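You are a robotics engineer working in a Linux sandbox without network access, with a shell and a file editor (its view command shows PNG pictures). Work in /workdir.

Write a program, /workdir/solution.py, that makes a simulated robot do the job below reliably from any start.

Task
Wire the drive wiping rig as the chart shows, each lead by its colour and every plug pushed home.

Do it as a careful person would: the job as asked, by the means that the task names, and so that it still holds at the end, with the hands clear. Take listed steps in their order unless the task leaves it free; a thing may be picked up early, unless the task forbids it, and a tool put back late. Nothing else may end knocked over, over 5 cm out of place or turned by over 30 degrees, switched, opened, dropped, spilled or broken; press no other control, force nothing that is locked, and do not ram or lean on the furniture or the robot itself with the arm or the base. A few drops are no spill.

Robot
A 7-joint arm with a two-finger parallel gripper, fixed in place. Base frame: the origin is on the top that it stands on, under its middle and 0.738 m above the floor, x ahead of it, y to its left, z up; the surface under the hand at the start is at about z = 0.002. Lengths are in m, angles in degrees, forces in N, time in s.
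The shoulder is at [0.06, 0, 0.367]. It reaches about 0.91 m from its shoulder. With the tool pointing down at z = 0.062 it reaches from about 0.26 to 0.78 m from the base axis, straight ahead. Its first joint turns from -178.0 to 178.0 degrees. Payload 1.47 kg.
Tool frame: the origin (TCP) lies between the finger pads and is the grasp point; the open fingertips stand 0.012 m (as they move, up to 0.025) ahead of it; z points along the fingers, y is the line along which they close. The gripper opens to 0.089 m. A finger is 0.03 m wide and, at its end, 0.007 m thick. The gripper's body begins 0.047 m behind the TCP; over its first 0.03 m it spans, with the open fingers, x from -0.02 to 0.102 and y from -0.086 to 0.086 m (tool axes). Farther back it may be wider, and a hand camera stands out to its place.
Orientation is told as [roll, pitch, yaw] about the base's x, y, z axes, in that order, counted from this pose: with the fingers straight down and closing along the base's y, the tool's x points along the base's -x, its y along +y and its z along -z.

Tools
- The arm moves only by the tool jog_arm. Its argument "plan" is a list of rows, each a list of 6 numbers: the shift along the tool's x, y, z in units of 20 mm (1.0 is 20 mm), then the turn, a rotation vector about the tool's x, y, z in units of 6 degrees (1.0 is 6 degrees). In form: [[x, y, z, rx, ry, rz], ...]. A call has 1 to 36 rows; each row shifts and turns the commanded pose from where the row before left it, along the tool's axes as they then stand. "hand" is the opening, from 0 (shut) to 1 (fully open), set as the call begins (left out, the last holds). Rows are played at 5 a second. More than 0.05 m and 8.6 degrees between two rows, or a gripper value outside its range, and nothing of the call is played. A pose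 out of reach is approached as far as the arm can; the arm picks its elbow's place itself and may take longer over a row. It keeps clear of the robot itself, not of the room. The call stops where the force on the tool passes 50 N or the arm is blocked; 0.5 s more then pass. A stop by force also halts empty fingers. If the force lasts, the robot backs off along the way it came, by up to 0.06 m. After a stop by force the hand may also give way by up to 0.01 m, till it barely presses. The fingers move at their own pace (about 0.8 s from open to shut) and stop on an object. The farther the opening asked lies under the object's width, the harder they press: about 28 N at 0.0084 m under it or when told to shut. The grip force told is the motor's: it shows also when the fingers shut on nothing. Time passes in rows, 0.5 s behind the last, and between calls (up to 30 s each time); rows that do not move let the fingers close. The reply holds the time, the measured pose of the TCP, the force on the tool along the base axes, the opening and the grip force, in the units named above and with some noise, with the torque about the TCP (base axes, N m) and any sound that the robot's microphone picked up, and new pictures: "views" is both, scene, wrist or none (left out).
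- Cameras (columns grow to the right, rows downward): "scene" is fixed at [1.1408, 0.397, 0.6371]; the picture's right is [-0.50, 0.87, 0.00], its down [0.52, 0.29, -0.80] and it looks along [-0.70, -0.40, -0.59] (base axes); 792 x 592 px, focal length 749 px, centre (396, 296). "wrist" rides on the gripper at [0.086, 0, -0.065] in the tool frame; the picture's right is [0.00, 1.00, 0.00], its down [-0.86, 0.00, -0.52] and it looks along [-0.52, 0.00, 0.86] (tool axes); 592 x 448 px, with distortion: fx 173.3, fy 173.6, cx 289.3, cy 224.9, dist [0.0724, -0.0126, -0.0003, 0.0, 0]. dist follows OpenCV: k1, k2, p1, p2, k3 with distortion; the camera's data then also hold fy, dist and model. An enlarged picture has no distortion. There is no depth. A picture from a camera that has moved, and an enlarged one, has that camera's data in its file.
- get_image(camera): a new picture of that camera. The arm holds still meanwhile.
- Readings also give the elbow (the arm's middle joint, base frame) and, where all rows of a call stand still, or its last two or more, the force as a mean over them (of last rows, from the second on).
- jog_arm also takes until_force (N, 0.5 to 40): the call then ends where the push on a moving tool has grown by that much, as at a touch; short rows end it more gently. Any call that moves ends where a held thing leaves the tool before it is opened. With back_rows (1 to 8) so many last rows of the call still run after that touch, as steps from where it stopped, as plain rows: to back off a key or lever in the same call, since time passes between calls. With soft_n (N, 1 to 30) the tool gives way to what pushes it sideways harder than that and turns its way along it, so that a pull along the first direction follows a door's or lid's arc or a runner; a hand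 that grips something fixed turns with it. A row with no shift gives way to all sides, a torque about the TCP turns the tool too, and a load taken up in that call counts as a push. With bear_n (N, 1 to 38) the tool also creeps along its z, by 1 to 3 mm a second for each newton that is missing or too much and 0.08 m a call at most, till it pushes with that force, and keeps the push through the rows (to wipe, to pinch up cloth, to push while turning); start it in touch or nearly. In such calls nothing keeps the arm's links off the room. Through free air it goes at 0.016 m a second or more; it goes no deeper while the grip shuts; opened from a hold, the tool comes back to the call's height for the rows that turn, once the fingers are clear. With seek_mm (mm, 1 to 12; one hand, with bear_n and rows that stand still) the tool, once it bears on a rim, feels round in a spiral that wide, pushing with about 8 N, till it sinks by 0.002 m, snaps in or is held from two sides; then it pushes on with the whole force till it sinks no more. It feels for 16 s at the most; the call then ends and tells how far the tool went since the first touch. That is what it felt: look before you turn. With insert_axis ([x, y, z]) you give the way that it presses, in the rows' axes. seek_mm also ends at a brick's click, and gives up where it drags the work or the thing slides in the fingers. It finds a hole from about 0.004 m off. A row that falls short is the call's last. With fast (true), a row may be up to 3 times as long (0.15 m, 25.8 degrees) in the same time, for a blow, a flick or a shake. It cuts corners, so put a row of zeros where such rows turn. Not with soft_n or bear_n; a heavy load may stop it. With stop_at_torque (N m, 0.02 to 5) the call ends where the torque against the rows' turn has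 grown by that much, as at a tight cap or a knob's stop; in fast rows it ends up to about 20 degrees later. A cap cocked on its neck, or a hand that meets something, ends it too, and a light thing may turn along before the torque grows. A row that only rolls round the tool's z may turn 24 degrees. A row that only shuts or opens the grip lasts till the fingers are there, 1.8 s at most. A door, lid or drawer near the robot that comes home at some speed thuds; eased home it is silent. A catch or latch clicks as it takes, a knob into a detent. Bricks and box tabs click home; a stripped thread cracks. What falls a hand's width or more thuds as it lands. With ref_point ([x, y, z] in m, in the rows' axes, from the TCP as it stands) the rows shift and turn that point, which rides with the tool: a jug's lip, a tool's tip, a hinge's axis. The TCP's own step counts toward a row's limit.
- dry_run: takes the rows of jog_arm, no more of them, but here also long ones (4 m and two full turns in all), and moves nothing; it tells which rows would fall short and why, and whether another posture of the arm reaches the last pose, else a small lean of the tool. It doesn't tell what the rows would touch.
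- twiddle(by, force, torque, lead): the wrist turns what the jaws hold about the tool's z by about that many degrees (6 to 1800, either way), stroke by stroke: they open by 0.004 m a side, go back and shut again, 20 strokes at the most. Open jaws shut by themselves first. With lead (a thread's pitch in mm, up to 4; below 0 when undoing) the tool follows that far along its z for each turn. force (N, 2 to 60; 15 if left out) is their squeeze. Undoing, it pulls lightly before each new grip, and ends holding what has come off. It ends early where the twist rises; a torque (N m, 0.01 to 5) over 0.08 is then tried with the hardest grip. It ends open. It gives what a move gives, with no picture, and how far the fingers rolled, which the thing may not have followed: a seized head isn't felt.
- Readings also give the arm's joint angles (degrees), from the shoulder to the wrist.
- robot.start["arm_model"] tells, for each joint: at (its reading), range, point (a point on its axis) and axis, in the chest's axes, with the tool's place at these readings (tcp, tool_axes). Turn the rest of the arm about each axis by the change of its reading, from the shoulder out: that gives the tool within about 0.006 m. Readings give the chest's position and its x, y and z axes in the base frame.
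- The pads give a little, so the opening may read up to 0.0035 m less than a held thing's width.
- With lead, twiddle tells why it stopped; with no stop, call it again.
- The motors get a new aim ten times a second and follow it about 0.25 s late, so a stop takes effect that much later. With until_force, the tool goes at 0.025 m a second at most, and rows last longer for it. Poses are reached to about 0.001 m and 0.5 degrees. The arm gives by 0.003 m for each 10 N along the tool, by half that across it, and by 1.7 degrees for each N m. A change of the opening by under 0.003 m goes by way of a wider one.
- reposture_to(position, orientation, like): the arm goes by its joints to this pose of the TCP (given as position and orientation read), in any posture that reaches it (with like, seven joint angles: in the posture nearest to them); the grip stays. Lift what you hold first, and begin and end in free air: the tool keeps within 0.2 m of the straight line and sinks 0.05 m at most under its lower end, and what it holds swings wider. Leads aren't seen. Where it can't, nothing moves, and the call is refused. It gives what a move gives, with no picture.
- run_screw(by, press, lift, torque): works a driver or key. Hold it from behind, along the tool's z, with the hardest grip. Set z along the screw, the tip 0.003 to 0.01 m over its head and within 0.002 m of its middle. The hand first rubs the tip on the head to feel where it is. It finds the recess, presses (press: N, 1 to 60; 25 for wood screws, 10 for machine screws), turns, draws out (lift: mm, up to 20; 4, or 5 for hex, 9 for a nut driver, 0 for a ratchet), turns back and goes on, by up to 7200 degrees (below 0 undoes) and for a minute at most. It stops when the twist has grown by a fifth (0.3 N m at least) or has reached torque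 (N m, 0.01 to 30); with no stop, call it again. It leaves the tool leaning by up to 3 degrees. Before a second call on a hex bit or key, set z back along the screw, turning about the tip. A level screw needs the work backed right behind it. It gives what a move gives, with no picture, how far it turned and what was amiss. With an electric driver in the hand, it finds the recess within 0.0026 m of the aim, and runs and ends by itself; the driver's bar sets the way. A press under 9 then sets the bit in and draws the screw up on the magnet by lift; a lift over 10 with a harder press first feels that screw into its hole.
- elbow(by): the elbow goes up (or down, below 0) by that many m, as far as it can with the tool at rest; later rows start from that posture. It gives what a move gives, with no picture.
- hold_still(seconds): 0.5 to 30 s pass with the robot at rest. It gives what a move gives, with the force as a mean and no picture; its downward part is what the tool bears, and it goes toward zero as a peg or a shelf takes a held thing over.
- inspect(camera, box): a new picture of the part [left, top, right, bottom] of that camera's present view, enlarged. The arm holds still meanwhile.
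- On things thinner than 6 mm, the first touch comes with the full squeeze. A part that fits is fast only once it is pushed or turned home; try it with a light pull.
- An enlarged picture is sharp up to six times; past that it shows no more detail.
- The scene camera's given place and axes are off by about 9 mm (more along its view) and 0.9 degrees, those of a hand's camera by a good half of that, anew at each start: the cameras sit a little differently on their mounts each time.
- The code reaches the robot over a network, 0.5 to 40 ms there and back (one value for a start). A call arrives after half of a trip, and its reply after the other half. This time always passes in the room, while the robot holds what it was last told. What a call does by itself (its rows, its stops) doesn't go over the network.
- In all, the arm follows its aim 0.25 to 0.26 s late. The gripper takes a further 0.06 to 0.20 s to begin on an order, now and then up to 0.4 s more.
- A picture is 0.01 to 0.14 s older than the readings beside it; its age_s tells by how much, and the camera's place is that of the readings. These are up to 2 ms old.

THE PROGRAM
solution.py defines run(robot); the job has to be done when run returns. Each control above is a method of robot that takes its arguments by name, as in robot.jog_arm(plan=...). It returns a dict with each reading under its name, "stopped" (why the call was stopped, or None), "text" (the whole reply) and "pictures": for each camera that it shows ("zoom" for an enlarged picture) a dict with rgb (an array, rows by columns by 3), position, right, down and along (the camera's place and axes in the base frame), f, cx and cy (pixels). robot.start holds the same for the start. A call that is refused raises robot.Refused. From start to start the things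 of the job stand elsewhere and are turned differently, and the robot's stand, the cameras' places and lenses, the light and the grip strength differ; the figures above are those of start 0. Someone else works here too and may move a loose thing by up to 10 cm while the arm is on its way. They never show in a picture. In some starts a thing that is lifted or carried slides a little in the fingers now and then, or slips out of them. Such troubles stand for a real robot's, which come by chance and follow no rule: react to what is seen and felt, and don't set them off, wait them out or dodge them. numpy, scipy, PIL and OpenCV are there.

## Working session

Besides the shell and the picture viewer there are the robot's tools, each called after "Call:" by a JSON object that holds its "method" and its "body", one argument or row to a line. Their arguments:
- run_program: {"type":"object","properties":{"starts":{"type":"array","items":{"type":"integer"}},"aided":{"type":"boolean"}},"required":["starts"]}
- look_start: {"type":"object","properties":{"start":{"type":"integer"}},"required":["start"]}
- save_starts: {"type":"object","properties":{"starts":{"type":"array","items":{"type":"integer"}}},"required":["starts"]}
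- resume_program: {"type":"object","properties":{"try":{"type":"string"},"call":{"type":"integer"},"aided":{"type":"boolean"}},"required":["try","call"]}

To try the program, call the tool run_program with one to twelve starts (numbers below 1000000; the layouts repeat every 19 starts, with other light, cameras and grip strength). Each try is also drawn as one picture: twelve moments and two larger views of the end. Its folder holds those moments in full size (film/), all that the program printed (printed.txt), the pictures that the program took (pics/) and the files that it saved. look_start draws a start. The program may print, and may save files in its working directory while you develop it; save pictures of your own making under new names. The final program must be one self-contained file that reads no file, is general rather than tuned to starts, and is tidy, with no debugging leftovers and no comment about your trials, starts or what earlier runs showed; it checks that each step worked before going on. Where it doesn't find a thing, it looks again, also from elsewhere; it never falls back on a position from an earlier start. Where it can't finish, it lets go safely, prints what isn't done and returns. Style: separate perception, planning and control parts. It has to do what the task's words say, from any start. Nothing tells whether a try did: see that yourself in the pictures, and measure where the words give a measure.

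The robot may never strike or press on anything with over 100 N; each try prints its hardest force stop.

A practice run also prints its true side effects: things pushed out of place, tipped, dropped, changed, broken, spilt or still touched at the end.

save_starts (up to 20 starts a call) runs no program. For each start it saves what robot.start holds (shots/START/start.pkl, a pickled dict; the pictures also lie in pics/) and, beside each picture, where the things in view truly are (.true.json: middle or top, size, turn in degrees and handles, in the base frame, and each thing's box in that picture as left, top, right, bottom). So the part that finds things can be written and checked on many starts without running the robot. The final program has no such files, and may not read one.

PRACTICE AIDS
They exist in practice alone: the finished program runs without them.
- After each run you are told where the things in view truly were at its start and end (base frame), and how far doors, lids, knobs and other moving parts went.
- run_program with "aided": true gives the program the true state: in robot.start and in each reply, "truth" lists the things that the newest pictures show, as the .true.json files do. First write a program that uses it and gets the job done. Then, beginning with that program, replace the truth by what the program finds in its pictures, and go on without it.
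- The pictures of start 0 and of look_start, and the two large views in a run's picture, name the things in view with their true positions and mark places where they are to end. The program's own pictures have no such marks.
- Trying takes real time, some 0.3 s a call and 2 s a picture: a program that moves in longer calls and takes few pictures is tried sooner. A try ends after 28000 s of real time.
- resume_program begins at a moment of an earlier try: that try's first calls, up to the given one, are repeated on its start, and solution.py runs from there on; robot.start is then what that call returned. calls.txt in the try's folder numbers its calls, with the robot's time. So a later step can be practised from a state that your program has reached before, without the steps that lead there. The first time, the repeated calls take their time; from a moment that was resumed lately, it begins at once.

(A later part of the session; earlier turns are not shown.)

```bash
cd /workdir; ls -R runs/002_start0; cat runs/002_start0/calls.txt; grep -v -e '^chest' -e '^elbow' -e "^{'stopped': None, 't'" -e '^moment' -e '^gripper' runs/002_start0/printed.txt | cut -c1-520
```

```text
runs/002_start0:
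calls.txt
film
film.png
log.pkl
pics
printed.txt
solution.py

runs/002_start0/film:
00_0s.png
01_0s.png
02_5s.png
03_5s.png
04_7s.png
05_7s.png
06_8s.png
07_8s.png
08_10s.png
09_10s.png
10_11s.png
11_11s.png

runs/002_start0/pics:
000_scene.json
000_scene.png
000_wrist.json
000_wrist.png
003_wrist.json
003_wrist.png
004_scene.json
004_scene.png
004_wrist.json
004_wrist.png
005_zoom.json
005_zoom.png
006_scene.json
006_scene.png
006_wrist.json
006_wrist.png
007_zoom.json
007_zoom.png
008_zoom.json
008_zoom.png
009_scene.json
009_scene.png
009_wrist.json
009_wrist.png
010_zoom.json
010_zoom.png
011_zoom.json
011_zoom.png
012_zoom.json
012_zoom.png
1 5.4 s reposture_to
2 5.5 s get_image
3 7.2 s jog_arm
4 7.2 s inspect
5 8.4 s jog_arm
6 8.4 s inspect
7 8.5 s inspect
8 9.8 s jog_arm
9 9.8 s inspect
10 9.9 s inspect
11 9.9 s inspect
12 9.9 s dry_run
13 10.0 s dry_run
14 11.5 s hold_still
['Refused', 'start']
== rep 1797946048.1497588
t: 5.4
position: [0.5006, 0.0003, 0.2503]
orientation: [0.1, -0.1, -89.9]
contact_force: [0.1, 0.6, 0.6]
finger_gap: 0.0887
joint angles: [-13.2, 0.1, 13.3, 130.4, -0.2, 49.4, -89.9]
== img 1797946050.2180843
taken
{'stopped': None, 'taken': ''}
wrist {'position': array([0.5   , 0.0881, 0.3135]), 'right': array([1.    , 0.0018, 0.0019]), 'down': array([ 6.000e-04, -8.554e-01,  5.179e-01]), 'along': array([ 0.0026, -0.5179, -0.8554]), 'f': 173.3, 'cx': 289.3, 'cy': 224.9, 'fy': 173.6, 'dist': array([ 0.0724, -0.0126, -0.0003,  0.    ,  0.    ]), 'model': 'radial', 'age_s': 0.021, 'rgb': (448, 592, 3)}
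== go [0.5, -0.08, 0.1] [0, 0, -90] 1797946054.0893567
t: 7.2
position: [0.4987, -0.0809, 0.0991]
orientation: [-0.2, 0.0, -90.0]
contact_force: [0.2, 0.4, -0.1]
finger_gap: 0.0887
joint angles: [-18.2, 21.1, 7.2, 133.5, -5.9, 25.9, -96.2]
joints allow a turn about the tool's z of: [320.0, -120.0]
scene {'position': array([1.1408, 0.397 , 0.6371]), 'right': array([-0.4951,  0.8689,  0.    ]), 'down': array([ 0.5157,  0.2939, -0.8048]), 'along': array([-0.6992, -0.3984, -0.5936]), 'f': 748.9, 'cx': 396.0, 'cy': 296.0, 'age_s': 0.097, 'rgb': (592, 792, 3)}
wrist {'position': array([0.4985, 0.0066, 0.1629]), 'right': array([ 1.    ,  0.0013, -0.0039]), 'down': array([ 0.0032, -0.8567,  0.5158]), 'along': array([-0.0027, -0.5158, -0.8566]), 'f': 173.3, 'cx': 289.3, 'cy': 224.9, 'fy': 173.6, 'dist': array([ 0.0724, -0.0126, -0.0003,  0.    ,  0.    ]), 'model': 'radial', 'age_s': 0.044, 'rgb': (448, 592, 3)}
== zoom 1797946055.3600807
2.07 times; it has an f, cx and cy of its own
{'stopped': None, '2.07 times; it has an f, cx and cy of its own': ''}
zoom {'position': array([0.4982, 0.0066, 0.1627]), 'right': array([ 1.    ,  0.0011, -0.0042]), 'down': array([ 0.0032, -0.8566,  0.5158]), 'along': array([-0.003 , -0.5158, -0.8566]), 'f': 358.3, 'cx': 283.5, 'cy': 226.7, 'age_s': 0.027, 'rgb': (450, 592, 3)}
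== go [0.55, -0.1, 0.05] [0, 0, -90] 1797946058.6182277
t: 8.4
position: [0.5499, -0.098, 0.052]
orientation: [-0.5, 0.0, -90.0]
contact_force: [-2.7, 5.7, 4.1]
finger_gap: 0.0891
joint angles: [-17.3, 35.1, 5.6, 119.9, -7.6, 25.8, -95.8]
joints allow a turn about the tool's z of: [320.0, -110.0]
scene {'position': array([1.1408, 0.397 , 0.6371]), 'right': array([-0.4951,  0.8689,  0.    ]), 'down': array([ 0.5157,  0.2939, -0.8048]), 'along': array([-0.6992, -0.3984, -0.5936]), 'f': 748.9, 'cx': 396.0, 'cy': 296.0, 'age_s': 0.073, 'rgb': (592, 792, 3)}
wrist {'position': array([ 0.5505, -0.0106,  0.1156]), 'right': array([ 1.00e+00,  8.00e-04, -1.01e-02]), 'down': array([ 0.0059, -0.8565,  0.5161]), 'along': array([-0.0082, -0.5162, -0.8564]), 'f': 173.3, 'cx': 289.3, 'cy': 224.9, 'fy': 173.6, 'dist': array([ 0.0724, -0.0126, -0.0003,  0.    ,  0.    ]), 'model': 'radial', 'age_s': 0.02, 'rgb': (448, 592, 3)}
== zoom 1797946059.6742644
3.03 times; it has an f, cx and cy of its own
{'stopped': None, '3.03 times; it has an f, cx and cy of its own': ''}
zoom {'position': array([ 0.5506, -0.0106,  0.1156]), 'right': array([ 1.0e+00,  8.0e-04, -9.3e-03]), 'down': array([ 0.0055, -0.8565,  0.5161]), 'along': array([-0.0075, -0.5161, -0.8565]), 'f': 524.8, 'cx': 294.0, 'cy': 79.4, 'age_s': 0.046, 'rgb': (450, 592, 3)}
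== zoom 1797946061.0060778
3.29 times; it has an f, cx and cy of its own
{'stopped': None, '3.29 times; it has an f, cx and cy of its own': ''}
zoom {'position': array([1.1408, 0.397 , 0.6371]), 'right': array([-0.4951,  0.8689,  0.    ]), 'down': array([ 0.5157,  0.2939, -0.8048]), 'along': array([-0.6992, -0.3984, -0.5936]), 'f': 2463.1, 'cx': 1106.4, 'cy': 85.5, 'age_s': 0.096, 'rgb': (592, 792, 3)}
== go [0.55, -0.0, 0.05] [0, 0, -90] 1797946064.2662408
t: 9.8
position: [0.5495, -0.0036, 0.0485]
orientation: [0.5, -0.2, -90.2]
contact_force: [0.7, -0.2, -0.8]
finger_gap: 0.0312
joint angles: [-6.6, 34.2, 5.6, 123.2, -8.8, 22.5, -83.7]
joints allow a turn about the tool's z of: [310.0, -130.0]
scene {'position': array([1.1408, 0.397 , 0.6371]), 'right': array([-0.4951,  0.8689,  0.    ]), 'down': array([ 0.5157,  0.2939, -0.8048]), 'along': array([-0.6992, -0.3984, -0.5936]), 'f': 748.9, 'cx': 396.0, 'cy': 296.0, 'age_s': 0.087, 'rgb': (592, 792, 3)}
wrist {'position': array([0.5488, 0.0843, 0.1116]), 'right': array([ 1.    , -0.0032,  0.0086]), 'down': array([-0.0072, -0.8544,  0.5196]), 'along': array([ 0.0056, -0.5195, -0.8544]), 'f': 173.3, 'cx': 289.3, 'cy': 224.9, 'fy': 173.6, 'dist': array([ 0.0724, -0.0126, -0.0003,  0.    ,  0.    ]), 'model': 'radial', 'age_s': 0.034, 'rgb': (448, 592, 3)}
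== zoom 1797946065.228109
3.03 times; it has an f, cx and cy of its own
{'stopped': None, '3.03 times; it has an f, cx and cy of its own': ''}
zoom {'position': array([0.5487, 0.0848, 0.1117]), 'right': array([ 1.    , -0.0024,  0.0085]), 'down': array([-0.0064, -0.8548,  0.5189]), 'along': array([ 0.006 , -0.5188, -0.8548]), 'f': 524.8, 'cx': 294.0, 'cy': 79.4, 'age_s': 0.041, 'rgb': (450, 592, 3)}
== zoom 1797946066.2654483
3.09 times; it has an f, cx and cy of its own
{'stopped': None, '3.09 times; it has an f, cx and cy of its own': ''}
zoom {'position': array([0.5484, 0.0852, 0.1118]), 'right': array([ 1.    , -0.0017,  0.0084]), 'down': array([-0.0059, -0.8551,  0.5185]), 'along': array([ 0.0063, -0.5185, -0.8551]), 'f': 535.0, 'cx': 293.8, 'cy': 76.6, 'age_s': 0.037, 'rgb': (450, 592, 3)}
== zoom 1797946067.3984017
3.95 times; it has an f, cx and cy of its own
{'stopped': None, '3.95 times; it has an f, cx and cy of its own': ''}
zoom {'position': array([1.1408, 0.397 , 0.6371]), 'right': array([-0.4951,  0.8689,  0.    ]), 'down': array([ 0.5157,  0.2939, -0.8048]), 'along': array([-0.6992, -0.3984, -0.5936]), 'f': 2955.7, 'cx': 909.1, 'cy': -410.5, 'age_s': 0.063, 'rgb': (592, 792, 3)}
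{'stopped': None, 'text': 'would fall short: row 2, 3 (row 2: the arm is stretched; short by 0.025 m and 0.0 degrees; no clear posture reaches the last pose from here)', 'would fall short': 'row 2, 3 (row 2: the arm is stretched; short by 0.025 m and 0.0 degrees; no clear posture reaches the last pose from here)', 'truth': [{'name': 'green data lead', 'centre': [0.698, 0.131, 0.005], 'corners': [[0.687, 0.206, 0.004], [0.631, 0.163, 0.004], [0.718, 0.027, 0.01], [0.782, 0.067, 0.01]], 'top_z': 0.01}, {'name': 'gree
{'stopped': None, 'text': 'every row is in reach', 'every row is in reach': '', 'truth': [{'name': 'green data lead', 'centre': [0.698, 0.131, 0.005], 'corners': [[0.687, 0.206, 0.004], [0.631, 0.163, 0.004], [0.718, 0.027, 0.01], [0.782, 0.067, 0.01]], 'top_z': 0.01}, {'name': 'green lead plug', 'centre': [0.798, 0.043, 0.01], 'size': [0.018, 0.015, 0.041], 'yaw': -148.0, 'tilt': 90, 'foot_top_z': [0.002, 0.017]}, {'name': 'green lead plug', 'centre': [0.733, 0.003, 0.01], 'size': [0.018, 0.015, 0.041], 'yaw': -14
== hold 1797946069.716455
t: 11.5
position: [0.5494, -0.0028, 0.0483]
orientation: [0.5, -0.1, -90.2]
contact_force: [0.1, -0.3, -0.1]
mean force: [-0.14, -0.27, -0.12]
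finger_gap: 0.0312
joint angles: [-6.8, 34.2, 5.7, 123.1, -8.7, 22.5, -83.8]
```

```bash
cd /workdir && cat > mont.py <<'EOF'
import sys
from PIL import Image
def mont(files,out,cols=2,scale=1.0):
    ims=[Image.open(f).convert('RGB') if isinstance(f,str) else Image.fromarray(f) for f in files]
    w=max(i.width for i in ims);h=max(i.height for i in ims)
    rows=(len(ims)+cols-1)//cols
    m=Image.new('RGB',(w*cols,h*rows))
    for k,i in enumerate(ims): m.paste(i,((k%cols)*w,(k//cols)*h))
    if scale!=1: m=m.resize((int(m.width*scale),int(m.height*scale)),Image.LANCZOS)
    m.save(out,quality=92)
if __name__=='__main__':
    mont(sys.argv[4:],sys.argv[1],int(sys.argv[2]),float(sys.argv[3]))
EOF
cd runs/002_start0/pics && python3 ../../../mont.py /workdir/v/a.jpg 2 1 003_wrist.png 004_wrist.png 005_zoom.png 007_zoom.png 009_wrist.png 010_zoom.png;  python3 ../../../mont.py /workdir/v/b.jpg 2 0.9 006_scene.png 008_zoom.png 009_scene.png 012_zoom.png
```

```text
(no output)
```

View /workdir/v/a.jpg

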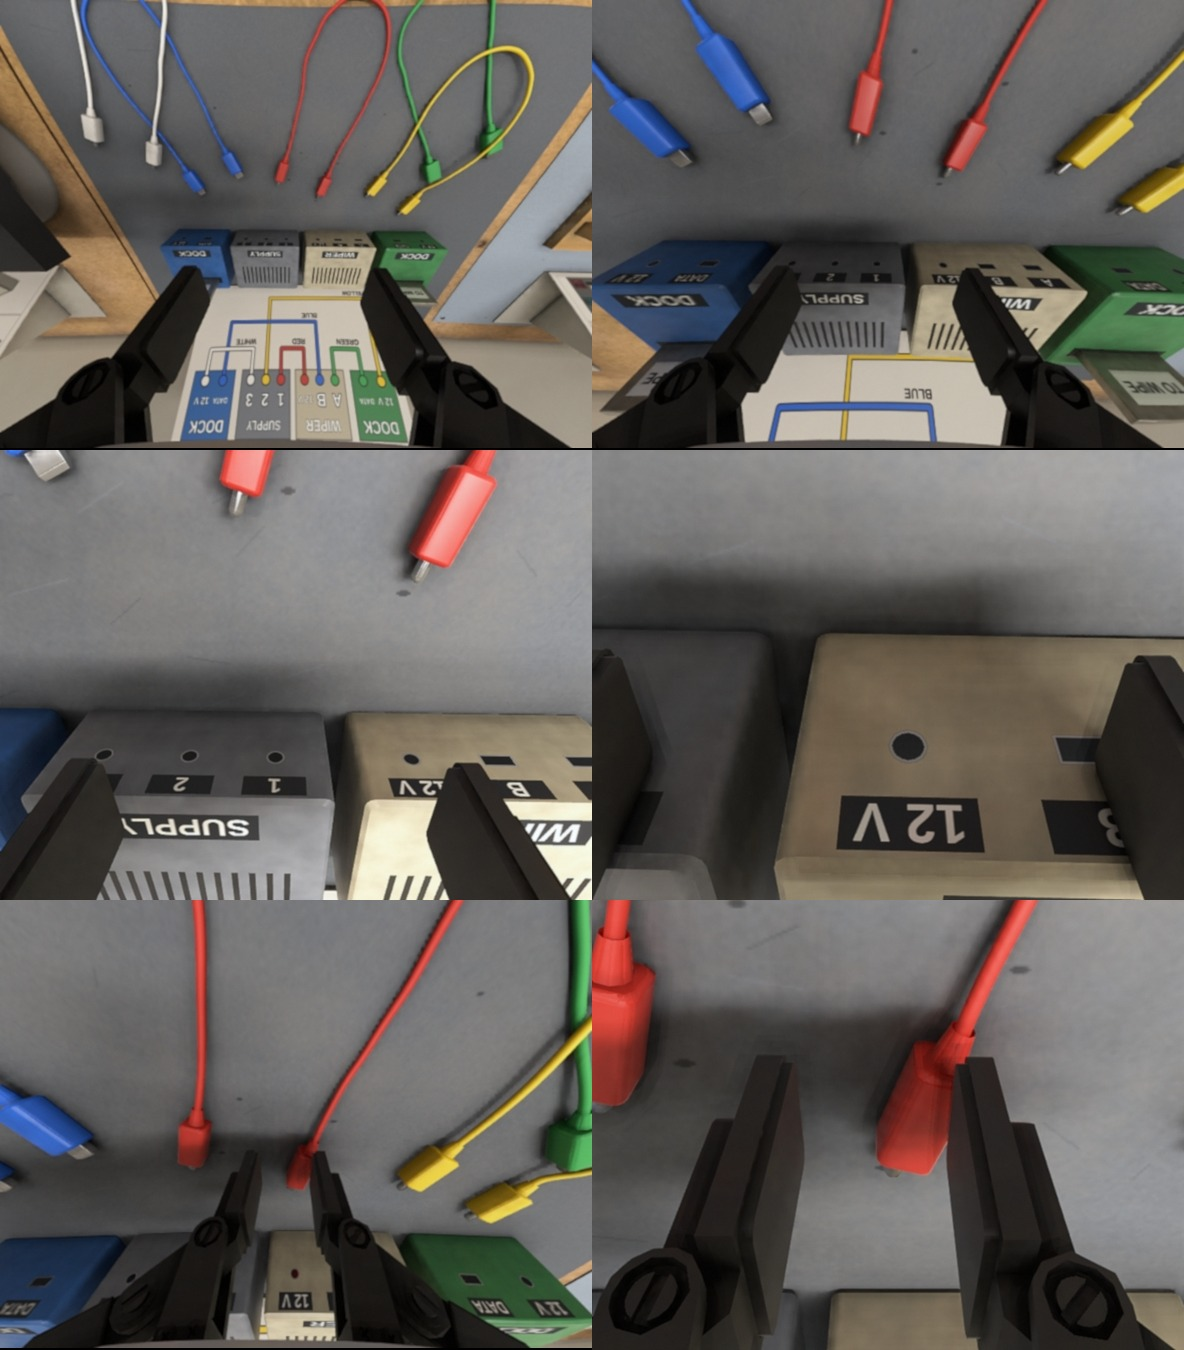

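View /workdir/v/b.jpg

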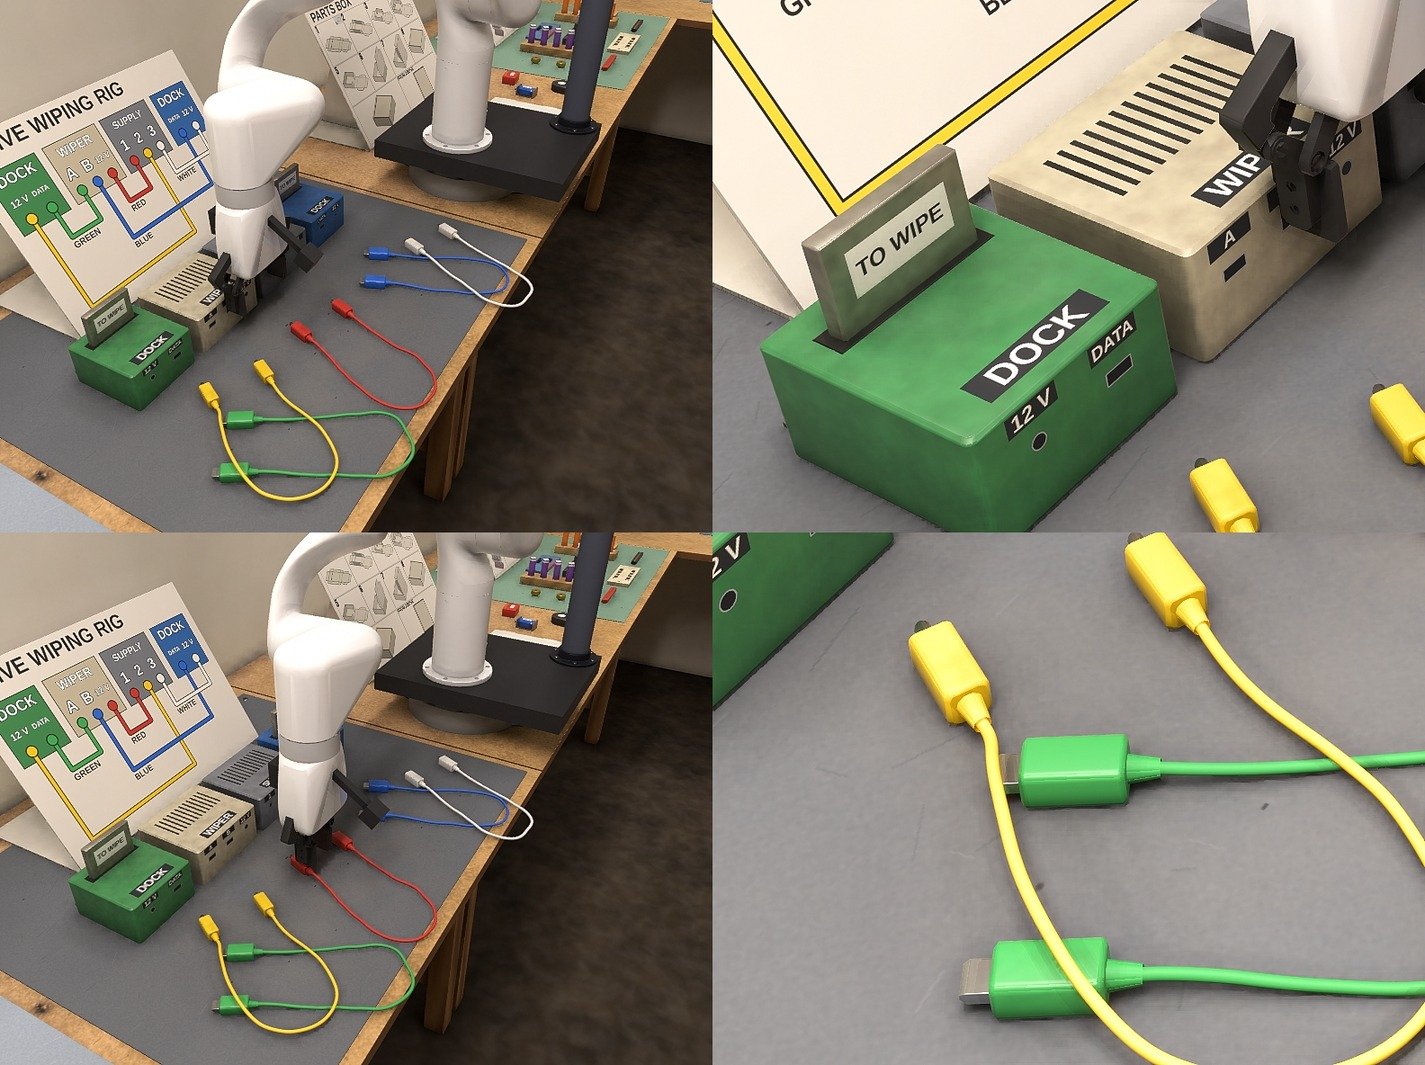

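```bash
cd /workdir && cat > devlib.py <<'EOF'
import numpy as np, pickle, time, cv2
from scipy.spatial.transform import Rotation as Rot
R0=np.diag([-1.,1,-1])
def rot_of(o): return Rot.from_euler('xyz',o,degrees=True).as_matrix()@R0
def ori_of(R): return Rot.from_matrix(R@R0.T).as_euler('xyz',degrees=True)
def about(ax,deg): return Rot.from_rotvec(np.radians(deg)*np.array(ax,float)).as_matrix()
CAM=np.array([0.0875,0,-0.0635]); ALONG=np.array([-0.516,0,0.8566])
class Dev:
    def __init__(s,robot): s.robot=robot; s.log=[]; s.r=robot.start; s.t0=time.time()
    def keep(s,tag,r,full=False):
        s.log.append((tag,r))
        if 'position' in r:
            s.r=r
            extra={k:v for k,v in r.items() if k not in('text','pictures','truth','t','position','orientation','contact_force','moment','finger_gap','gripper_force','joint angles','elbow','chest position','chest axes',"joints allow a turn about the tool's z of") and v is not None}
            print(f"[{time.time()-s.t0:.0f}] {tag} t{r['t']} p{r['position']} o{r['orientation']} F{r['contact_force']} M{r['moment']} g{r['finger_gap']}/{r['gripper_force']}",extra)
        return r
    @property
    def p(s): return np.array(s.r['position'])
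    @property
    def R(s): return rot_of(s.r['orientation'])
    def go(s,p,Rb=None,step=0.03,rest=0,tag='go',**kw):
        p0=s.p; Ra=s.R
        if Rb is None: Rb=Ra
        rv=Rot.from_matrix(Ra.T@Rb).as_rotvec(); d=np.array(p)-p0
        n=int(max(1,np.ceil(np.linalg.norm(d)/step),np.ceil(np.degrees(np.linalg.norm(rv))/7)))
        rows=[];R=Ra
        for i in range(n):
            rows.append(list(R.T@d/n/0.02)+list(np.degrees(rv)/n/6)); R=R@Rot.from_rotvec(rv/n).as_matrix()
        rows+=[[0]*6]*rest
        return s.keep(f'{tag} {np.round(p,4)} {np.round(ori_of(Rb),1)}',s.robot.jog_arm(plan=[[float(x) for x in w] for w in rows],**kw))
    def shift(s,d,n=1,rest=0,tag='shift',**kw):
        rows=[[float(x) for x in s.R.T@np.array(d)/n/0.02]+[0,0,0]]*n+[[0]*6]*rest
        return s.keep(f'{tag} {np.round(d,4)}',s.robot.jog_arm(plan=rows,**kw))
    def zoom(s,box,cam='wrist',tag='zoom'): return s.keep(tag,s.robot.inspect(camera=cam,box=[int(b) for b in box]))
    def scene_zoom(s,P,half=66,tag='szoom'):
        c=s.scene; d=np.array(P)-c['position']; z=d@c['along']; u=c['cx']+c['f']*(d@c['right'])/z; v=c['cy']+c['f']*(d@c['down'])/z
        return s.zoom([u-half,v-half*.74,u+half,v+half*.74],'scene',tag)
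    def save(s): pickle.dump(s.log,open('log.pkl','wb'))
EOF
cat devlib.py - > solution.py <<'EOF'
def run(robot):
    d=Dev(robot)
    d.keep('rep',robot.reposture_to(position=[0.5,0.0,0.25],orientation=[0,0,-90],like=[0,0,0,120,0,60,-90]))
    for x in (0.33,0.46,0.59,0.72):
        for yaw,pitch,roll,dist in ((-22,20,0,0.2),(0,30,0,0.2),(22,15,0,0.2),(0,10,-20,0.2)):
            if x<0.4 and (yaw>0 or roll): continue
            if x>0.7 and yaw<0: continue
            R=about([0,1,0],roll)@rot_of([0,0,-90+yaw])@about([0,1,0],-pitch)
            T=np.array([x,-0.113,0.034])
            p=T-R@(CAM+ALONG*dist)
            d.go(p,R,rest=3)
            d.zoom([289-90,225-68,289+90,225+68])
            d.keep('hold',robot.hold_still(seconds=0.5))
    d.go([0.5,0,0.2],rot_of([0,0,-90]))
    d.save()
EOF
python3 - <<'EOF'
import sys; sys.path.insert(0,'/workdir')
from devlib import *
for x in (0.33,0.72):
  for yaw,pitch,roll,dist in ((-22,20,0,0.2),(0,30,0,0.2),(22,15,0,0.2),(0,10,-20,0.2)):
    R=about([0,1,0],roll)@rot_of([0,0,-90+yaw])@about([0,1,0],-pitch)
    T=np.array([x,-0.113,0.034]); p=T-R@(CAM+ALONG*dist); print(p.round(3),(p+R@CAM).round(3),(p-0.2*R[:,2]).round(3))
s=pickle.load(open('/workdir/shots/0/start.pkl','rb'));c=s['pictures']['scene']
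def bp(c,u,v,z):
    d=c['along']+(u-c['cx'])/c['f']*c['right']+(v-c['cy'])/c['f']*c['down']; return (c['position']+d*(z-c['position'][2])/d[2]).round(3)
print([bp(c,u,v,0.1) for u,v in ((416,155),(629,202),(670,140),(508,155))])
s=pickle.load(open('/workdir/shots/15/start.pkl','rb'));c=s['pictures']['scene']
print([bp(c,u,v-592,0.1) for u,v in ((541,668),(559,815),(724,815),(685,668),(592,720))])
EOF
```

```text
[ 0.349 -0.065  0.13 ] [0.388 0.031 0.16 ] [ 0.375 -0.002  0.318]
[ 0.33  -0.045  0.12 ] [0.33  0.062 0.131] [0.33  0.055 0.293]
[ 0.314 -0.073  0.134] [0.276 0.021 0.173] [ 0.294 -0.025  0.327]
[ 0.295 -0.079  0.131] [0.278 0.018 0.176] [ 0.227 -0.044  0.316]
[ 0.739 -0.065  0.13 ] [0.778 0.031 0.16 ] [ 0.765 -0.002  0.318]
[ 0.72  -0.045  0.12 ] [0.72  0.062 0.131] [0.72  0.055 0.293]
[ 0.704 -0.073  0.134] [0.666 0.021 0.173] [ 0.684 -0.025  0.327]
[ 0.685 -0.079  0.131] [0.668 0.018 0.176] [ 0.617 -0.044  0.316]
[array([ 0.157, -0.126,  0.1  ]), array([0.14 , 0.217, 0.1  ]), array([-0.105,  0.218,  0.1  ]), array([0.083, 0.004, 0.1  ])]
[array([ 0.131, -0.161,  0.1  ]), array([0.133, 0.188, 0.1  ]), array([-0.141,  0.187,  0.1  ]), array([-0.141, -0.162,  0.1  ]), array([ 0.052, -0.027,  0.1  ])]
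```

Call:
{"method": "run_program", "body": {
  "starts": [0]
}}

```text
start 0: the program ran to its end; ended at 49 s after 41 calls; force stops 0; side effects: none; picture: runs/003_start0/film.png
truly, at the start (base frame, m): green data lead middle [0.698, 0.131, 0.005]; green lead plug middle [0.798, 0.043, 0.01], turned -148.0 degrees; green lead plug middle [0.733, 0.003, 0.01], turned -148.0 degrees; yellow power lead middle [0.742, 0.07, 0.012]; yellow lead plug middle [0.715, -0.057, 0.01], turned 152.0 degrees; yellow lead plug middle [0.648, -0.022, 0.01], turned 152.0 degrees; red power lead middle [0.564, 0.11, 0.005]; red lead plug middle [0.56, -0.023, 0.01], turned 162.0 degrees; red lead plug middle [0.487, 0.001, 0.01], turned 162.0 degrees; blue data lead middle [0.324, 0.115, 0.005]; blue lead plug middle [0.411, 0.014, 0.01], turned -156.0 degrees; blue lead plug middle [0.341, -0.017, 0.01], turned -156.0 degrees; white power lead middle [0.305, 0.156, 0.005]; white lead plug middle [0.29, 0.024, 0.01], turned 157.0 degrees; white lead plug middle [0.22, 0.054, 0.01], turned 157.0 degrees; wiring chart middle [0.513, -0.372, 0.135], turned -179.0 degrees
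truly, at the end (base frame, m): green data lead middle [0.698, 0.131, 0.005]; green lead plug middle [0.798, 0.043, 0.01], turned -148.0 degrees; green lead plug middle [0.733, 0.003, 0.01], turned -148.0 degrees; yellow power lead middle [0.742, 0.07, 0.012]; yellow lead plug middle [0.715, -0.057, 0.01], turned 152.0 degrees; yellow lead plug middle [0.648, -0.022, 0.01], turned 152.0 degrees; red power lead middle [0.564, 0.11, 0.005]; red lead plug middle [0.56, -0.023, 0.01], turned 162.0 degrees; red lead plug middle [0.487, 0.001, 0.01], turned 162.0 degrees; blue data lead middle [0.324, 0.115, 0.005]; blue lead plug middle [0.411, 0.014, 0.01], turned -156.0 degrees; blue lead plug middle [0.341, -0.017, 0.01], turned -156.0 degrees; white power lead middle [0.305, 0.156, 0.005]; white lead plug middle [0.29, 0.024, 0.01], turned 157.0 degrees; white lead plug middle [0.22, 0.054, 0.01], turned 157.0 degrees; wiring chart middle [0.513, -0.372, 0.135], turned -179.0 degrees
0 p[0.6097, -0.0647, 0.129] o[-0.1, -20.1, -111.8] F[0.1, -1.0, -0.1] M[0.02, 0.02, 0.02] g0.0887/0.1 {'mean force': [0.38, -0.18, 0.04]}
[23] hold t28.1 p[0.6096, -0.0647, 0.129] o[-0.1, -20.1, -111.8] F[1.2, -0.3, 0.6] M[0.03, -0.01, -0.03] g0.0887/0.0 {'mean force': [0.06, -0.3, 0.16]}
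[24] go [ 0.59   -0.0455  0.1195] [ -0. -30. -90.] t30.0 p[0.5902, -0.0451, 0.1191] o[-0.1, -29.6, -90.0] F[0.4, 0.0, 0.6] M[0.01, -0.04, 0.01] g0.0887/0.1 {'mean force': [-0.06, -0.18, 0.08]}
[26] hold t31.1 p[0.5902, -0.0451, 0.1191] o[-0.1, -29.6, -90.0] F[-0.1, 0.4, -0.4] M[-0.02, 0.01, 0.0] g0.0887/0.0 {'mean force': [0.15, -0.09, -0.02]}
[27] go [ 0.5739 -0.0731  0.1341] [  0. -15. -68.] t33.0 p[0.5741, -0.074, 0.1351] o[0.0, -15.3, -68.0] F[-0.7, -0.1, 0.7] M[-0.01, -0.02, 0.01] g0.0887/0.1 {'mean force': [-0.05, -0.22, -0.09]}
[29] hold t34.0 p[0.5741, -0.0739, 0.135] o[0.0, -15.3, -68.0] F[0.6, -0.3, 0.7] M[-0.01, -0.02, 0.0] g0.0887/0.0 {'mean force': [-0.08, 0.11, 0.16]}
[31] go [ 0.5546 -0.0788  0.1312] [ 20.3  -9.4 -93.5] t36.2 p[0.5539, -0.0775, 0.13] o[20.2, -9.4, -93.2] F[-0.9, 0.3, 0.0] M[-0.01, 0.01, 0.0] g0.0887/0.0 {'mean force': [-0.25, -0.04, 0.03]}
[33] hold t37.2 p[0.5539, -0.0775, 0.13] o[20.2, -9.4, -93.2] F[0.1, 0.1, 0.5] M[0.01, -0.01, 0.02] g0.0887/0.1 {'mean force': [0.22, 0.02, 0.05]}
[34] go [ 0.72   -0.0455  0.1195] [ -0. -30. -90.] t39.5 p[0.7215, -0.0462, 0.1242] o[0.3, -29.9, -90.4] F[0.0, 0.7, -0.5] M[0.02, -0.02, 0.0] g0.0887/0.0 {'mean force': [0.23, -0.2, -0.2]}
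[36] hold t40.6 p[0.7214, -0.0462, 0.1243] o[0.3, -29.9, -90.4] F[-0.3, -0.1, 0.1] M[0.02, -0.03, -0.02] g0.0887/0.1 {'mean force': [-0.19, 0.02, 0.21]}
[38] go [ 0.7039 -0.0731  0.1341] [  0. -15. -68.] t42.5 p[0.7039, -0.0736, 0.1317] o[-0.3, -15.1, -67.9] F[0.5, -1.0, 0.6] M[-0.04, 0.01, -0.02] g0.0887/0.3 {'mean force': [-0.14, -0.11, 0.01]}
[40] hold t43.6 p[0.7039, -0.0736, 0.1317] o[-0.3, -15.1, -67.9] F[0.1, -0.4, -0.3] M[0.03, 0.01, 0.01] g0.0887/0.1 {'mean force': [0.13, 0.23, -0.46]}
[41] go [ 0.6846 -0.0788  0.1312] [ 20.3  -9.4 -93.5] t45.7 p[0.6844, -0.0791, 0.1299] o[20.0, -9.2, -93.4] F[-0.1, -0.4, -0.5] M[0.01, 0.04, 0.03] g0.0887/0.0 {'mean force': [0.01, -0.13, 0.0]}
[43] hold t46.7 p[0.6844, -0.0791, 0.1299] o[20.0, -9.2, -93.4] F[0.4, 0.0, 0.8] M[-0.03, 0.01, 0.01] g0.0887/0.0 {'mean force': [-0.06, 0.29, -0.06]}
[44] go [0.5 0.  0.2] [  0.   0. -90.] t49.0 p[0.4975, -0.0, 0.201] o[0.4, -0.3, -89.8] F[0.5, 1.0, -0.1] M[-0.02, 0.01, -0.02] g0.0887/0.1 {}
```

```bash
cd /workdir && python3 mont.py v/a.jpg 4 0.65 runs/003_start0/pics/*zoom.png
```

```text
(no output)
```

View /workdir/v/a.jpg

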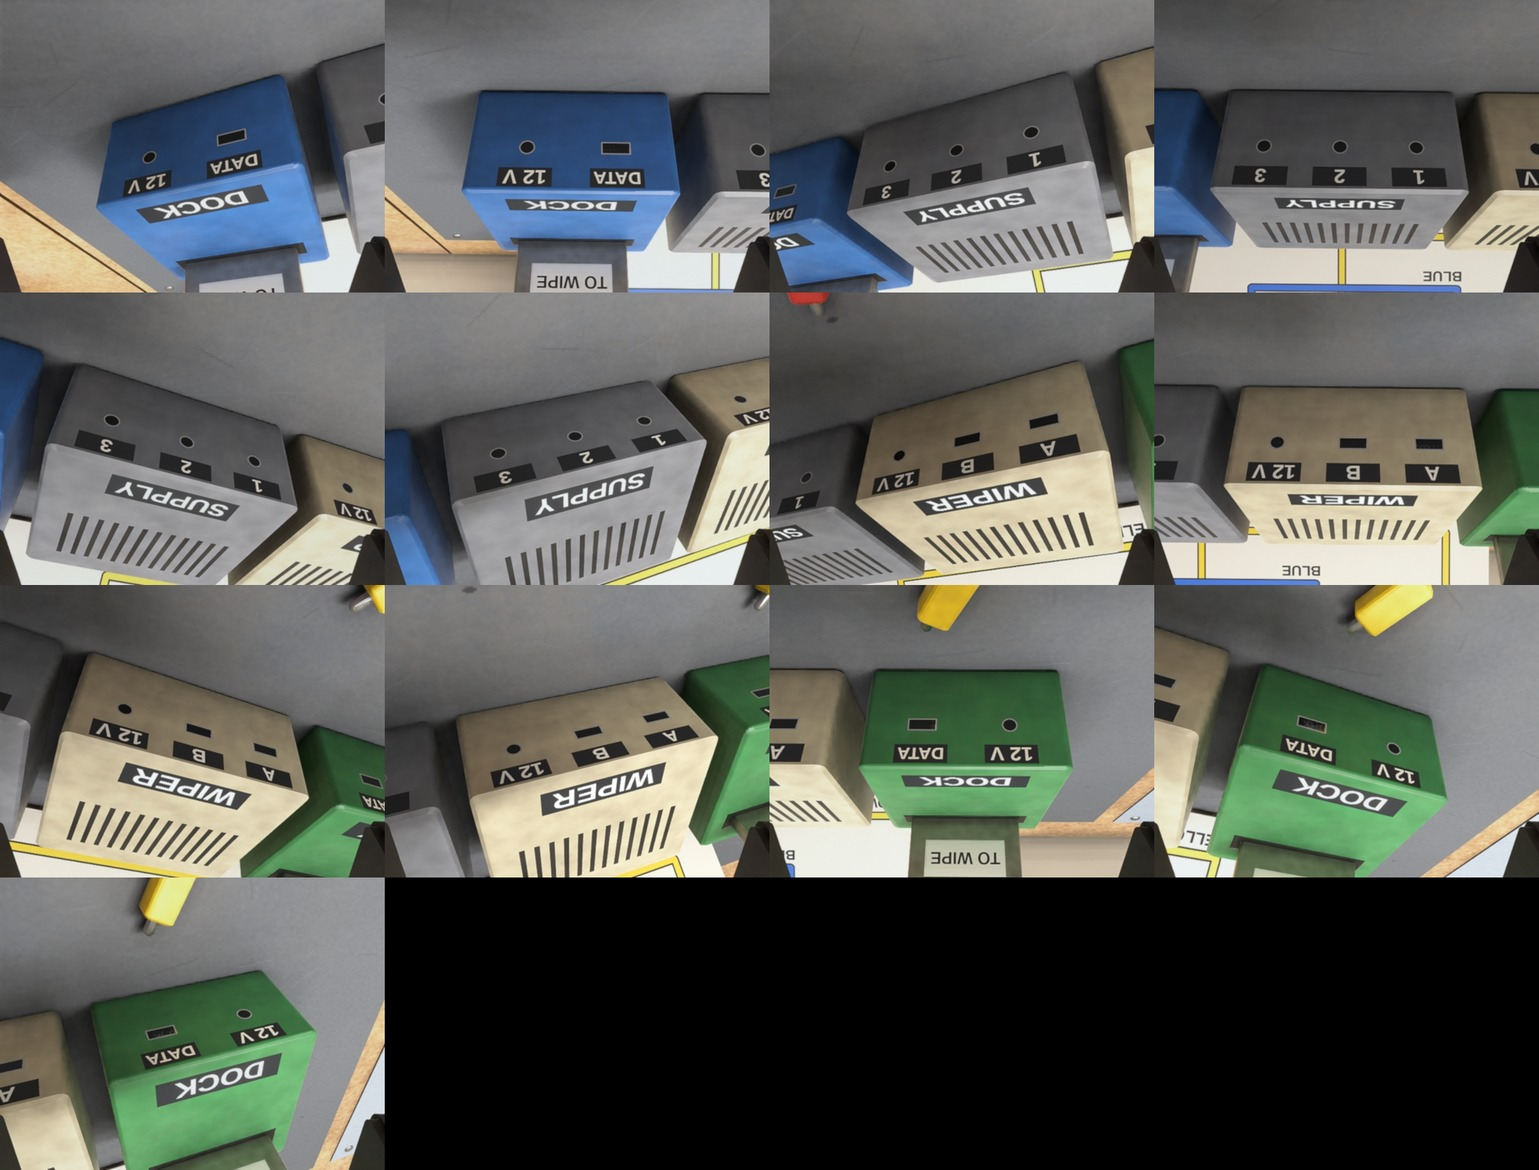

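```bash
cd /workdir && cat > ba0.py <<'EOF'
from devlib import *
from scipy.optimize import least_squares
from mont import mont
log=pickle.load(open('runs/003_start0/log.pkl','rb'))
pics=[r['pictures']['zoom'] for t,r in log if t=='zoom']
def proj(c,P,m=np.zeros(7)):
    A=np.stack([c['right'],c['down'],c['along']],1)
    pos=c['position']+A@m[:3]; A=A@Rot.from_rotvec(m[3:6]).as_matrix()
    q=(P-pos)@A; f=c['f']*(1+m[6])
    return np.stack([c['cx']+f*q[...,0]/q[...,2],c['cy']+f*q[...,1]/q[...,2]],-1)
def rect(c,x0,x1,z0,z1,y,res,m=np.zeros(7)):
    X,Z=np.meshgrid(np.arange(x0,x1,res),np.arange(z1,z0,-res))
    uv=proj(c,np.stack([X,X*0+y,Z],-1),m).astype(np.float32)
    return cv2.remap(c['rgb'],uv[...,0],uv[...,1],cv2.INTER_LINEAR)
xs=np.array([.307,.353,.423,.461,.499,.554,.592,.63,.70,.746]); kind='PDPPPPDDDP'
res=0.0001
def templ(k):
    X,Z=np.meshgrid(np.arange(-100,101)*.1,np.arange(-65,66)*.1)
    sd=np.hypot(X,Z)-3.4 if k=='P' else np.maximum(abs(X)-6.6,abs(Z)-2.9)
    w=np.tanh(sd/0.3)*np.exp(-(sd/0.9)**2); w[w>0]/=w[w>0].sum(); w[w<0]/=-w[w<0].sum()
    return w.astype(np.float32)
S=np.stack([xs,xs*0-.113,xs*0+.035],1); m=np.zeros(7)
for it in range(2):
    obs=[]
    for i,c in enumerate(pics):
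        for j in range(10):
            uv=proj(c,S[j],m)
            if not(25<uv[0]<567 and 25<uv[1]<425): continue
            w=0.006 if it==0 else 0.002
            im=rect(c,S[j,0]-.01-w,S[j,0]+.01+w,S[j,2]-.0065-w,S[j,2]+.0065+w,S[j,1],res,m).astype(np.float32).mean(2)
            sc=cv2.matchTemplate(im,templ(kind[j]),cv2.TM_CCORR)
            v,u=np.unravel_index(sc.argmax(),sc.shape)
            if u in(0,sc.shape[1]-1) or v in (0,sc.shape[0]-1): continue
            du=(sc[v,u+1]-sc[v,u-1])/2/(2*sc[v,u]-sc[v,u+1]-sc[v,u-1]);dv=(sc[v+1,u]-sc[v-1,u])/2/(2*sc[v,u]-sc[v+1,u]-sc[v-1,u])
            P=np.array([S[j,0]-w+(u+du)*res,S[j,1],S[j,2]+w-(v+dv)*res])
            obs.append((i,j,proj(c,P,m)))
            if it==0: print(i,j,P.round(4),sc.max().round(1))
    for usef in (1,0):
        def f(x): 
            mm=x[:7].copy(); mm[6]*=usef
            return np.concatenate([proj(pics[i],x[7:].reshape(10,3)[j],mm)-uv for i,j,uv in obs]+[x[:7]*1])
        sol=least_squares(f,np.r_[m,S.ravel()],loss='soft_l1',f_scale=0.5,x_scale=0.001)
        cov=np.linalg.inv(sol.jac.T@sol.jac)*np.mean(sol.fun**2)
        print('usef',usef,'rms',np.sqrt(np.mean(sol.fun**2)),(sol.x[:7]*1000).round(2),(np.sqrt(np.diag(cov))[:10]*1000).round(2))
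        print((sol.x[7:].reshape(10,3).T*1000).round(2))
    m=sol.x[:7];m[6]=0;S=sol.x[7:].reshape(10,3)
pickle.dump((m,S),open('cal0.pkl','wb'))
mont([rect(pics[i],S[j,0]-.1,S[j,0]+.1,-0.01,0.07,S[j,1],0.00025,m) for i,j in ((1,0),(3,3),(7,6),(10,8))],'v/a.jpg',2)
EOF
python3 ba0.py
```

```text
0 0 [ 0.302  -0.113   0.0338] 51.5
0 1 [ 0.3493 -0.113   0.0344] 62.7
1 0 [ 0.303  -0.113   0.0349] 66.0
1 1 [ 0.3498 -0.113   0.0354] 71.8
2 3 [ 0.4557 -0.113   0.0339] 52.9
2 4 [ 0.4965 -0.113   0.0344] 64.0
3 3 [ 0.4565 -0.113   0.0352] 55.5
3 4 [ 0.4969 -0.113   0.0357] 57.2
4 3 [ 0.4571 -0.113   0.0352] 62.1
4 4 [ 0.4973 -0.113   0.0358] 59.7
5 2 [ 0.4171 -0.113   0.0328] 57.1
5 3 [ 0.4578 -0.113   0.0335] 63.0
5 4 [ 0.4983 -0.113   0.0342] 62.2
6 5 [ 0.5515 -0.113   0.0337] 57.1
6 6 [ 0.5922 -0.113   0.0342] 56.5
6 7 [ 0.633  -0.113   0.0346] 65.2
7 4 [ 0.4957 -0.113   0.0315] 1.9
7 5 [ 0.5524 -0.113   0.0351] 69.6
7 6 [ 0.5928 -0.113   0.0355] 74.2
7 7 [ 0.6332 -0.113   0.0359] 74.8
8 5 [ 0.553  -0.113   0.0345] 68.2
8 6 [ 0.5934 -0.113   0.0351] 70.3
8 7 [ 0.6338 -0.113   0.0355] 70.6
9 5 [ 0.5535 -0.113   0.0333] 62.9
9 6 [ 0.594  -0.113   0.0339] 70.5
9 7 [ 0.6345 -0.113   0.0345] 74.9
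10 7 [ 0.6251 -0.113   0.0339] 68.1
10 8 [ 0.6994 -0.113   0.0348] 63.6
10 9 [ 0.7462 -0.113   0.0355] 63.1
11 8 [ 0.7001 -0.113   0.0348] 58.8
11 9 [ 0.7468 -0.113   0.0356] 62.7
12 7 [ 0.626  -0.113   0.0321] 36.2
12 8 [ 0.7007 -0.113   0.0333] 53.6
12 9 [ 0.7476 -0.113   0.0342] 59.8
usef 1 rms 1.5806587335370659 [  3.71  -0.1   18.94  -4.03 -10.7  -12.43 -59.06] [  7.45   3.99  33.1   21.89  41.16   5.74 193.49   1.12   2.16   1.62]
[[ 306.17  350.64  417.5   458.51  497.67  556.2   594.58  632.66  702.3
   746.72]
 [-111.14 -111.49  -41.75 -111.37 -112.67 -111.19 -111.56 -110.78 -110.88
  -111.11]
 [  37.1    36.74  113.02   36.87   35.63   37.21   36.78   37.37   37.28
    37.13]]
usef 0 rms 1.8329841132563733 [  4.27   0.23   8.88  -1.96 -13.   -11.79   0.  ] [8.06000e+00 4.53000e+00 2.03000e+00 2.32400e+01 4.23000e+01 5.60000e+00
 1.83298e+03 1.11000e+00 2.36000e+00 1.79000e+00]
[[ 306.31  350.55  421.47  458.55  497.3   556.36  594.57  632.44  702.41
   746.55]
 [-111.2  -111.59 -132.34 -111.38 -112.64 -111.38 -111.58 -111.04 -110.94
  -111.15]
 [  37.01   36.68   13.94   36.85   35.63   37.     36.75   37.13   37.22
    37.09]]
usef 1 rms 0.14649053904233456 [  3.16   1.19  15.39   3.14  -7.3  -10.12 -28.89] [ 0.5   0.29  3.37  1.5   2.72  0.51 17.24  0.1   0.19  0.14]
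[[ 3.0650e+02  3.5045e+02  4.2248e+02  4.5857e+02  4.9656e+02  5.5661e+02
   5.9457e+02  6.3256e+02  7.0255e+02  7.4645e+02]
 [-1.1119e+02 -1.1149e+02 -1.4439e+02 -1.1140e+02 -1.1140e+02 -1.1142e+02
  -1.1157e+02 -1.1142e+02 -1.1096e+02 -1.1110e+02]
 [ 3.6970e+01  3.6810e+01  4.2000e-01  3.6830e+01  3.6840e+01  3.6920e+01
   3.6770e+01  3.6830e+01  3.7210e+01  3.7170e+01]]
usef 0 rms 0.14912461514968703 [  2.97   1.17   9.77   2.86  -6.08 -10.05  -0.  ] [5.2000e-01 3.1000e-01 4.0000e-01 1.5400e+00 2.7100e+00 5.3000e-01
 1.4912e+02 9.0000e-02 1.8000e-01 1.4000e-01]
[[ 306.46  350.47  421.03  458.57  496.62  556.55  594.57  632.65  702.52
   746.48]
 [-111.28 -111.51 -119.27 -111.4  -111.49 -111.54 -111.57 -111.56 -111.01
  -111.13]
 [  36.93   36.82   28.23   36.84   36.78   36.83   36.79   36.74   37.18
    37.17]]/workdir/ba0.py:44: RuntimeWarning: invalid value encountered in sqrt
  print('usef',usef,'rms',np.sqrt(np.mean(sol.fun**2)),(sol.x[:7]*1000).round(2),(np.sqrt(np.diag(cov))[:10]*1000).round(2))
```

View /workdir/v/a.jpg

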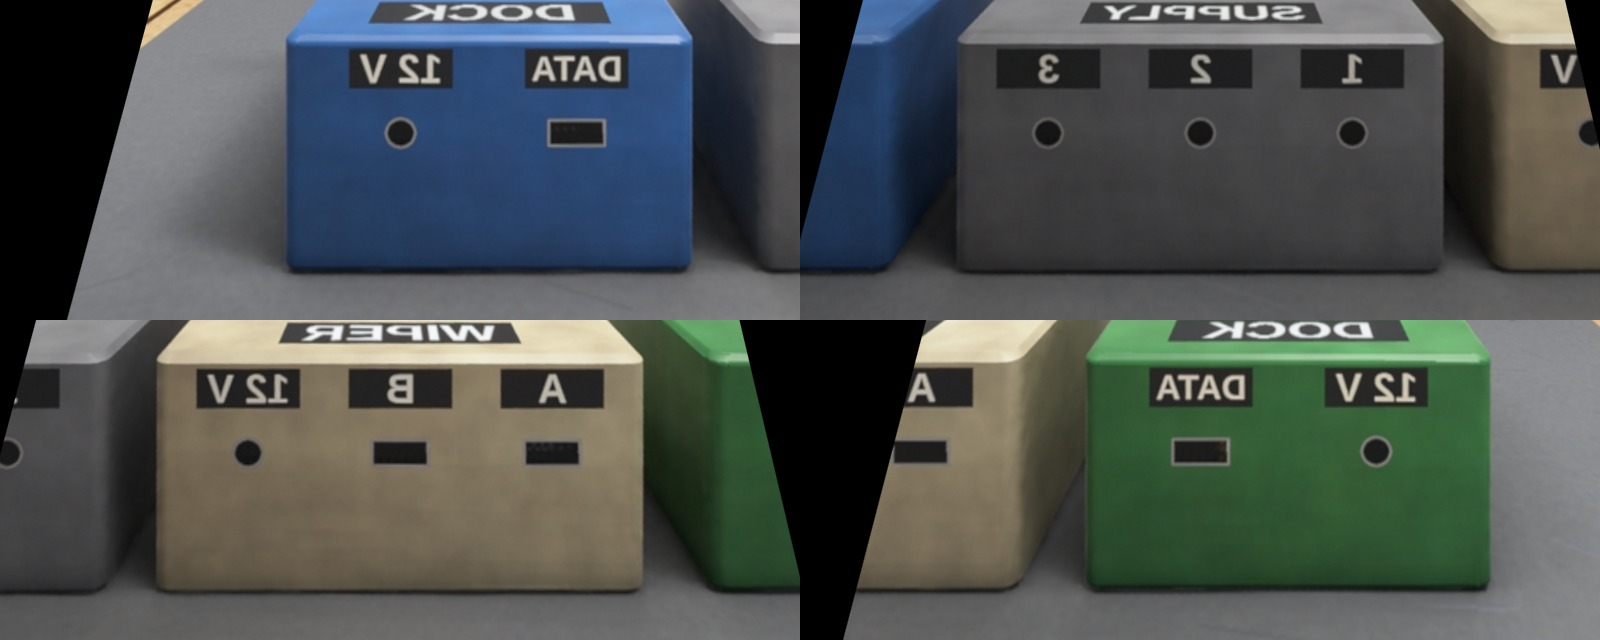

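```bash
cd /workdir && cat devlib.py - > solution.py <<'EOF'
def run(robot):
    d=Dev(robot); d.scene=robot.start['pictures']['scene']
    d.keep('rep',robot.reposture_to(position=[0.5,0.0,0.2],orientation=[0,0,-90],like=[0,0,0,120,0,60,-90]))
    for c,yaw,sx in (([0.56,-0.023],162,0.5565),([0.411,0.014],-156,0.5945)):
        h=np.array([np.cos(np.radians(yaw+90)),np.sin(np.radians(yaw+90)),0]); c=np.r_[c,0]
        R=rot_of([0,0,yaw+90])
        d.go(c+h*0.087+[0,0,0.11],R,rest=2,hand=0.35)
        d.zoom([289-50,120-38,289+50,120+38],tag='top')
        g=c-h*0.009
        d.go(g+[0,0,0.06],R,rest=2)
        d.zoom([289-60,230-45,289+60,230+45],tag='pre')
        d.go(g+[0,0,0.034],R,rest=2)
        d.shift([0,0,-0.012],n=12,until_force=3)
        d.shift([0,0,0.0015],rest=2)
        d.zoom([289-45,270-34,289+45,270+34],tag='down')
        d.shift([0,0,0],n=5,hand=0)
        d.zoom([289-45,270-34,289+45,270+34],tag='shut')
        d.scene_zoom(c)
        d.go(g+[0,0,0.06],R,rest=2)
        d.zoom([289-45,270-34,289+45,270+34],tag='held')
        print([t for t in d.log[-1][1]['truth'] if 'plug' in t['name']])
        Rs=rot_of([0,0,-90])
        z=d.log[-6][1]['position'][2]-0.0095+0.0365
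        print('z',z)
        d.go([sx,-0.1115+0.045,z],Rs,step=0.015,rest=2)
        d.go([sx,-0.1115+0.036,z],Rs,step=0.015,rest=2)
        d.go([sx,-0.1115+0.034,z],Rs,step=0.015,rest=2)
        d.zoom([289-45,270-34,289+45,270+34],tag='front')
        print([t for t in d.log[-1][1]['truth'] if 'plug' in t['name']])
        d.scene_zoom([sx,-0.1,0.04])
        for k in range(18):
            r=d.shift([0,-0.001,0],rest=2)
            if r['mean force'][1]>25: break
        d.zoom([289-45,270-34,289+45,270+34],tag='in')
        print([t for t in d.log[-1][1]['truth'] if 'plug' in t['name']])
        d.scene_zoom([sx,-0.1,0.04])
        for k in range(8):
            r=d.shift([0,0.001,0],rest=2)
            if r['mean force'][1]<1: break
        d.shift([0,0,0],n=4,hand=0.3)
        d.shift([0,0,0.06],n=4)
        d.scene_zoom([sx,-0.1,0.04])
    d.save()
EOF
```

```text
(no output)
```

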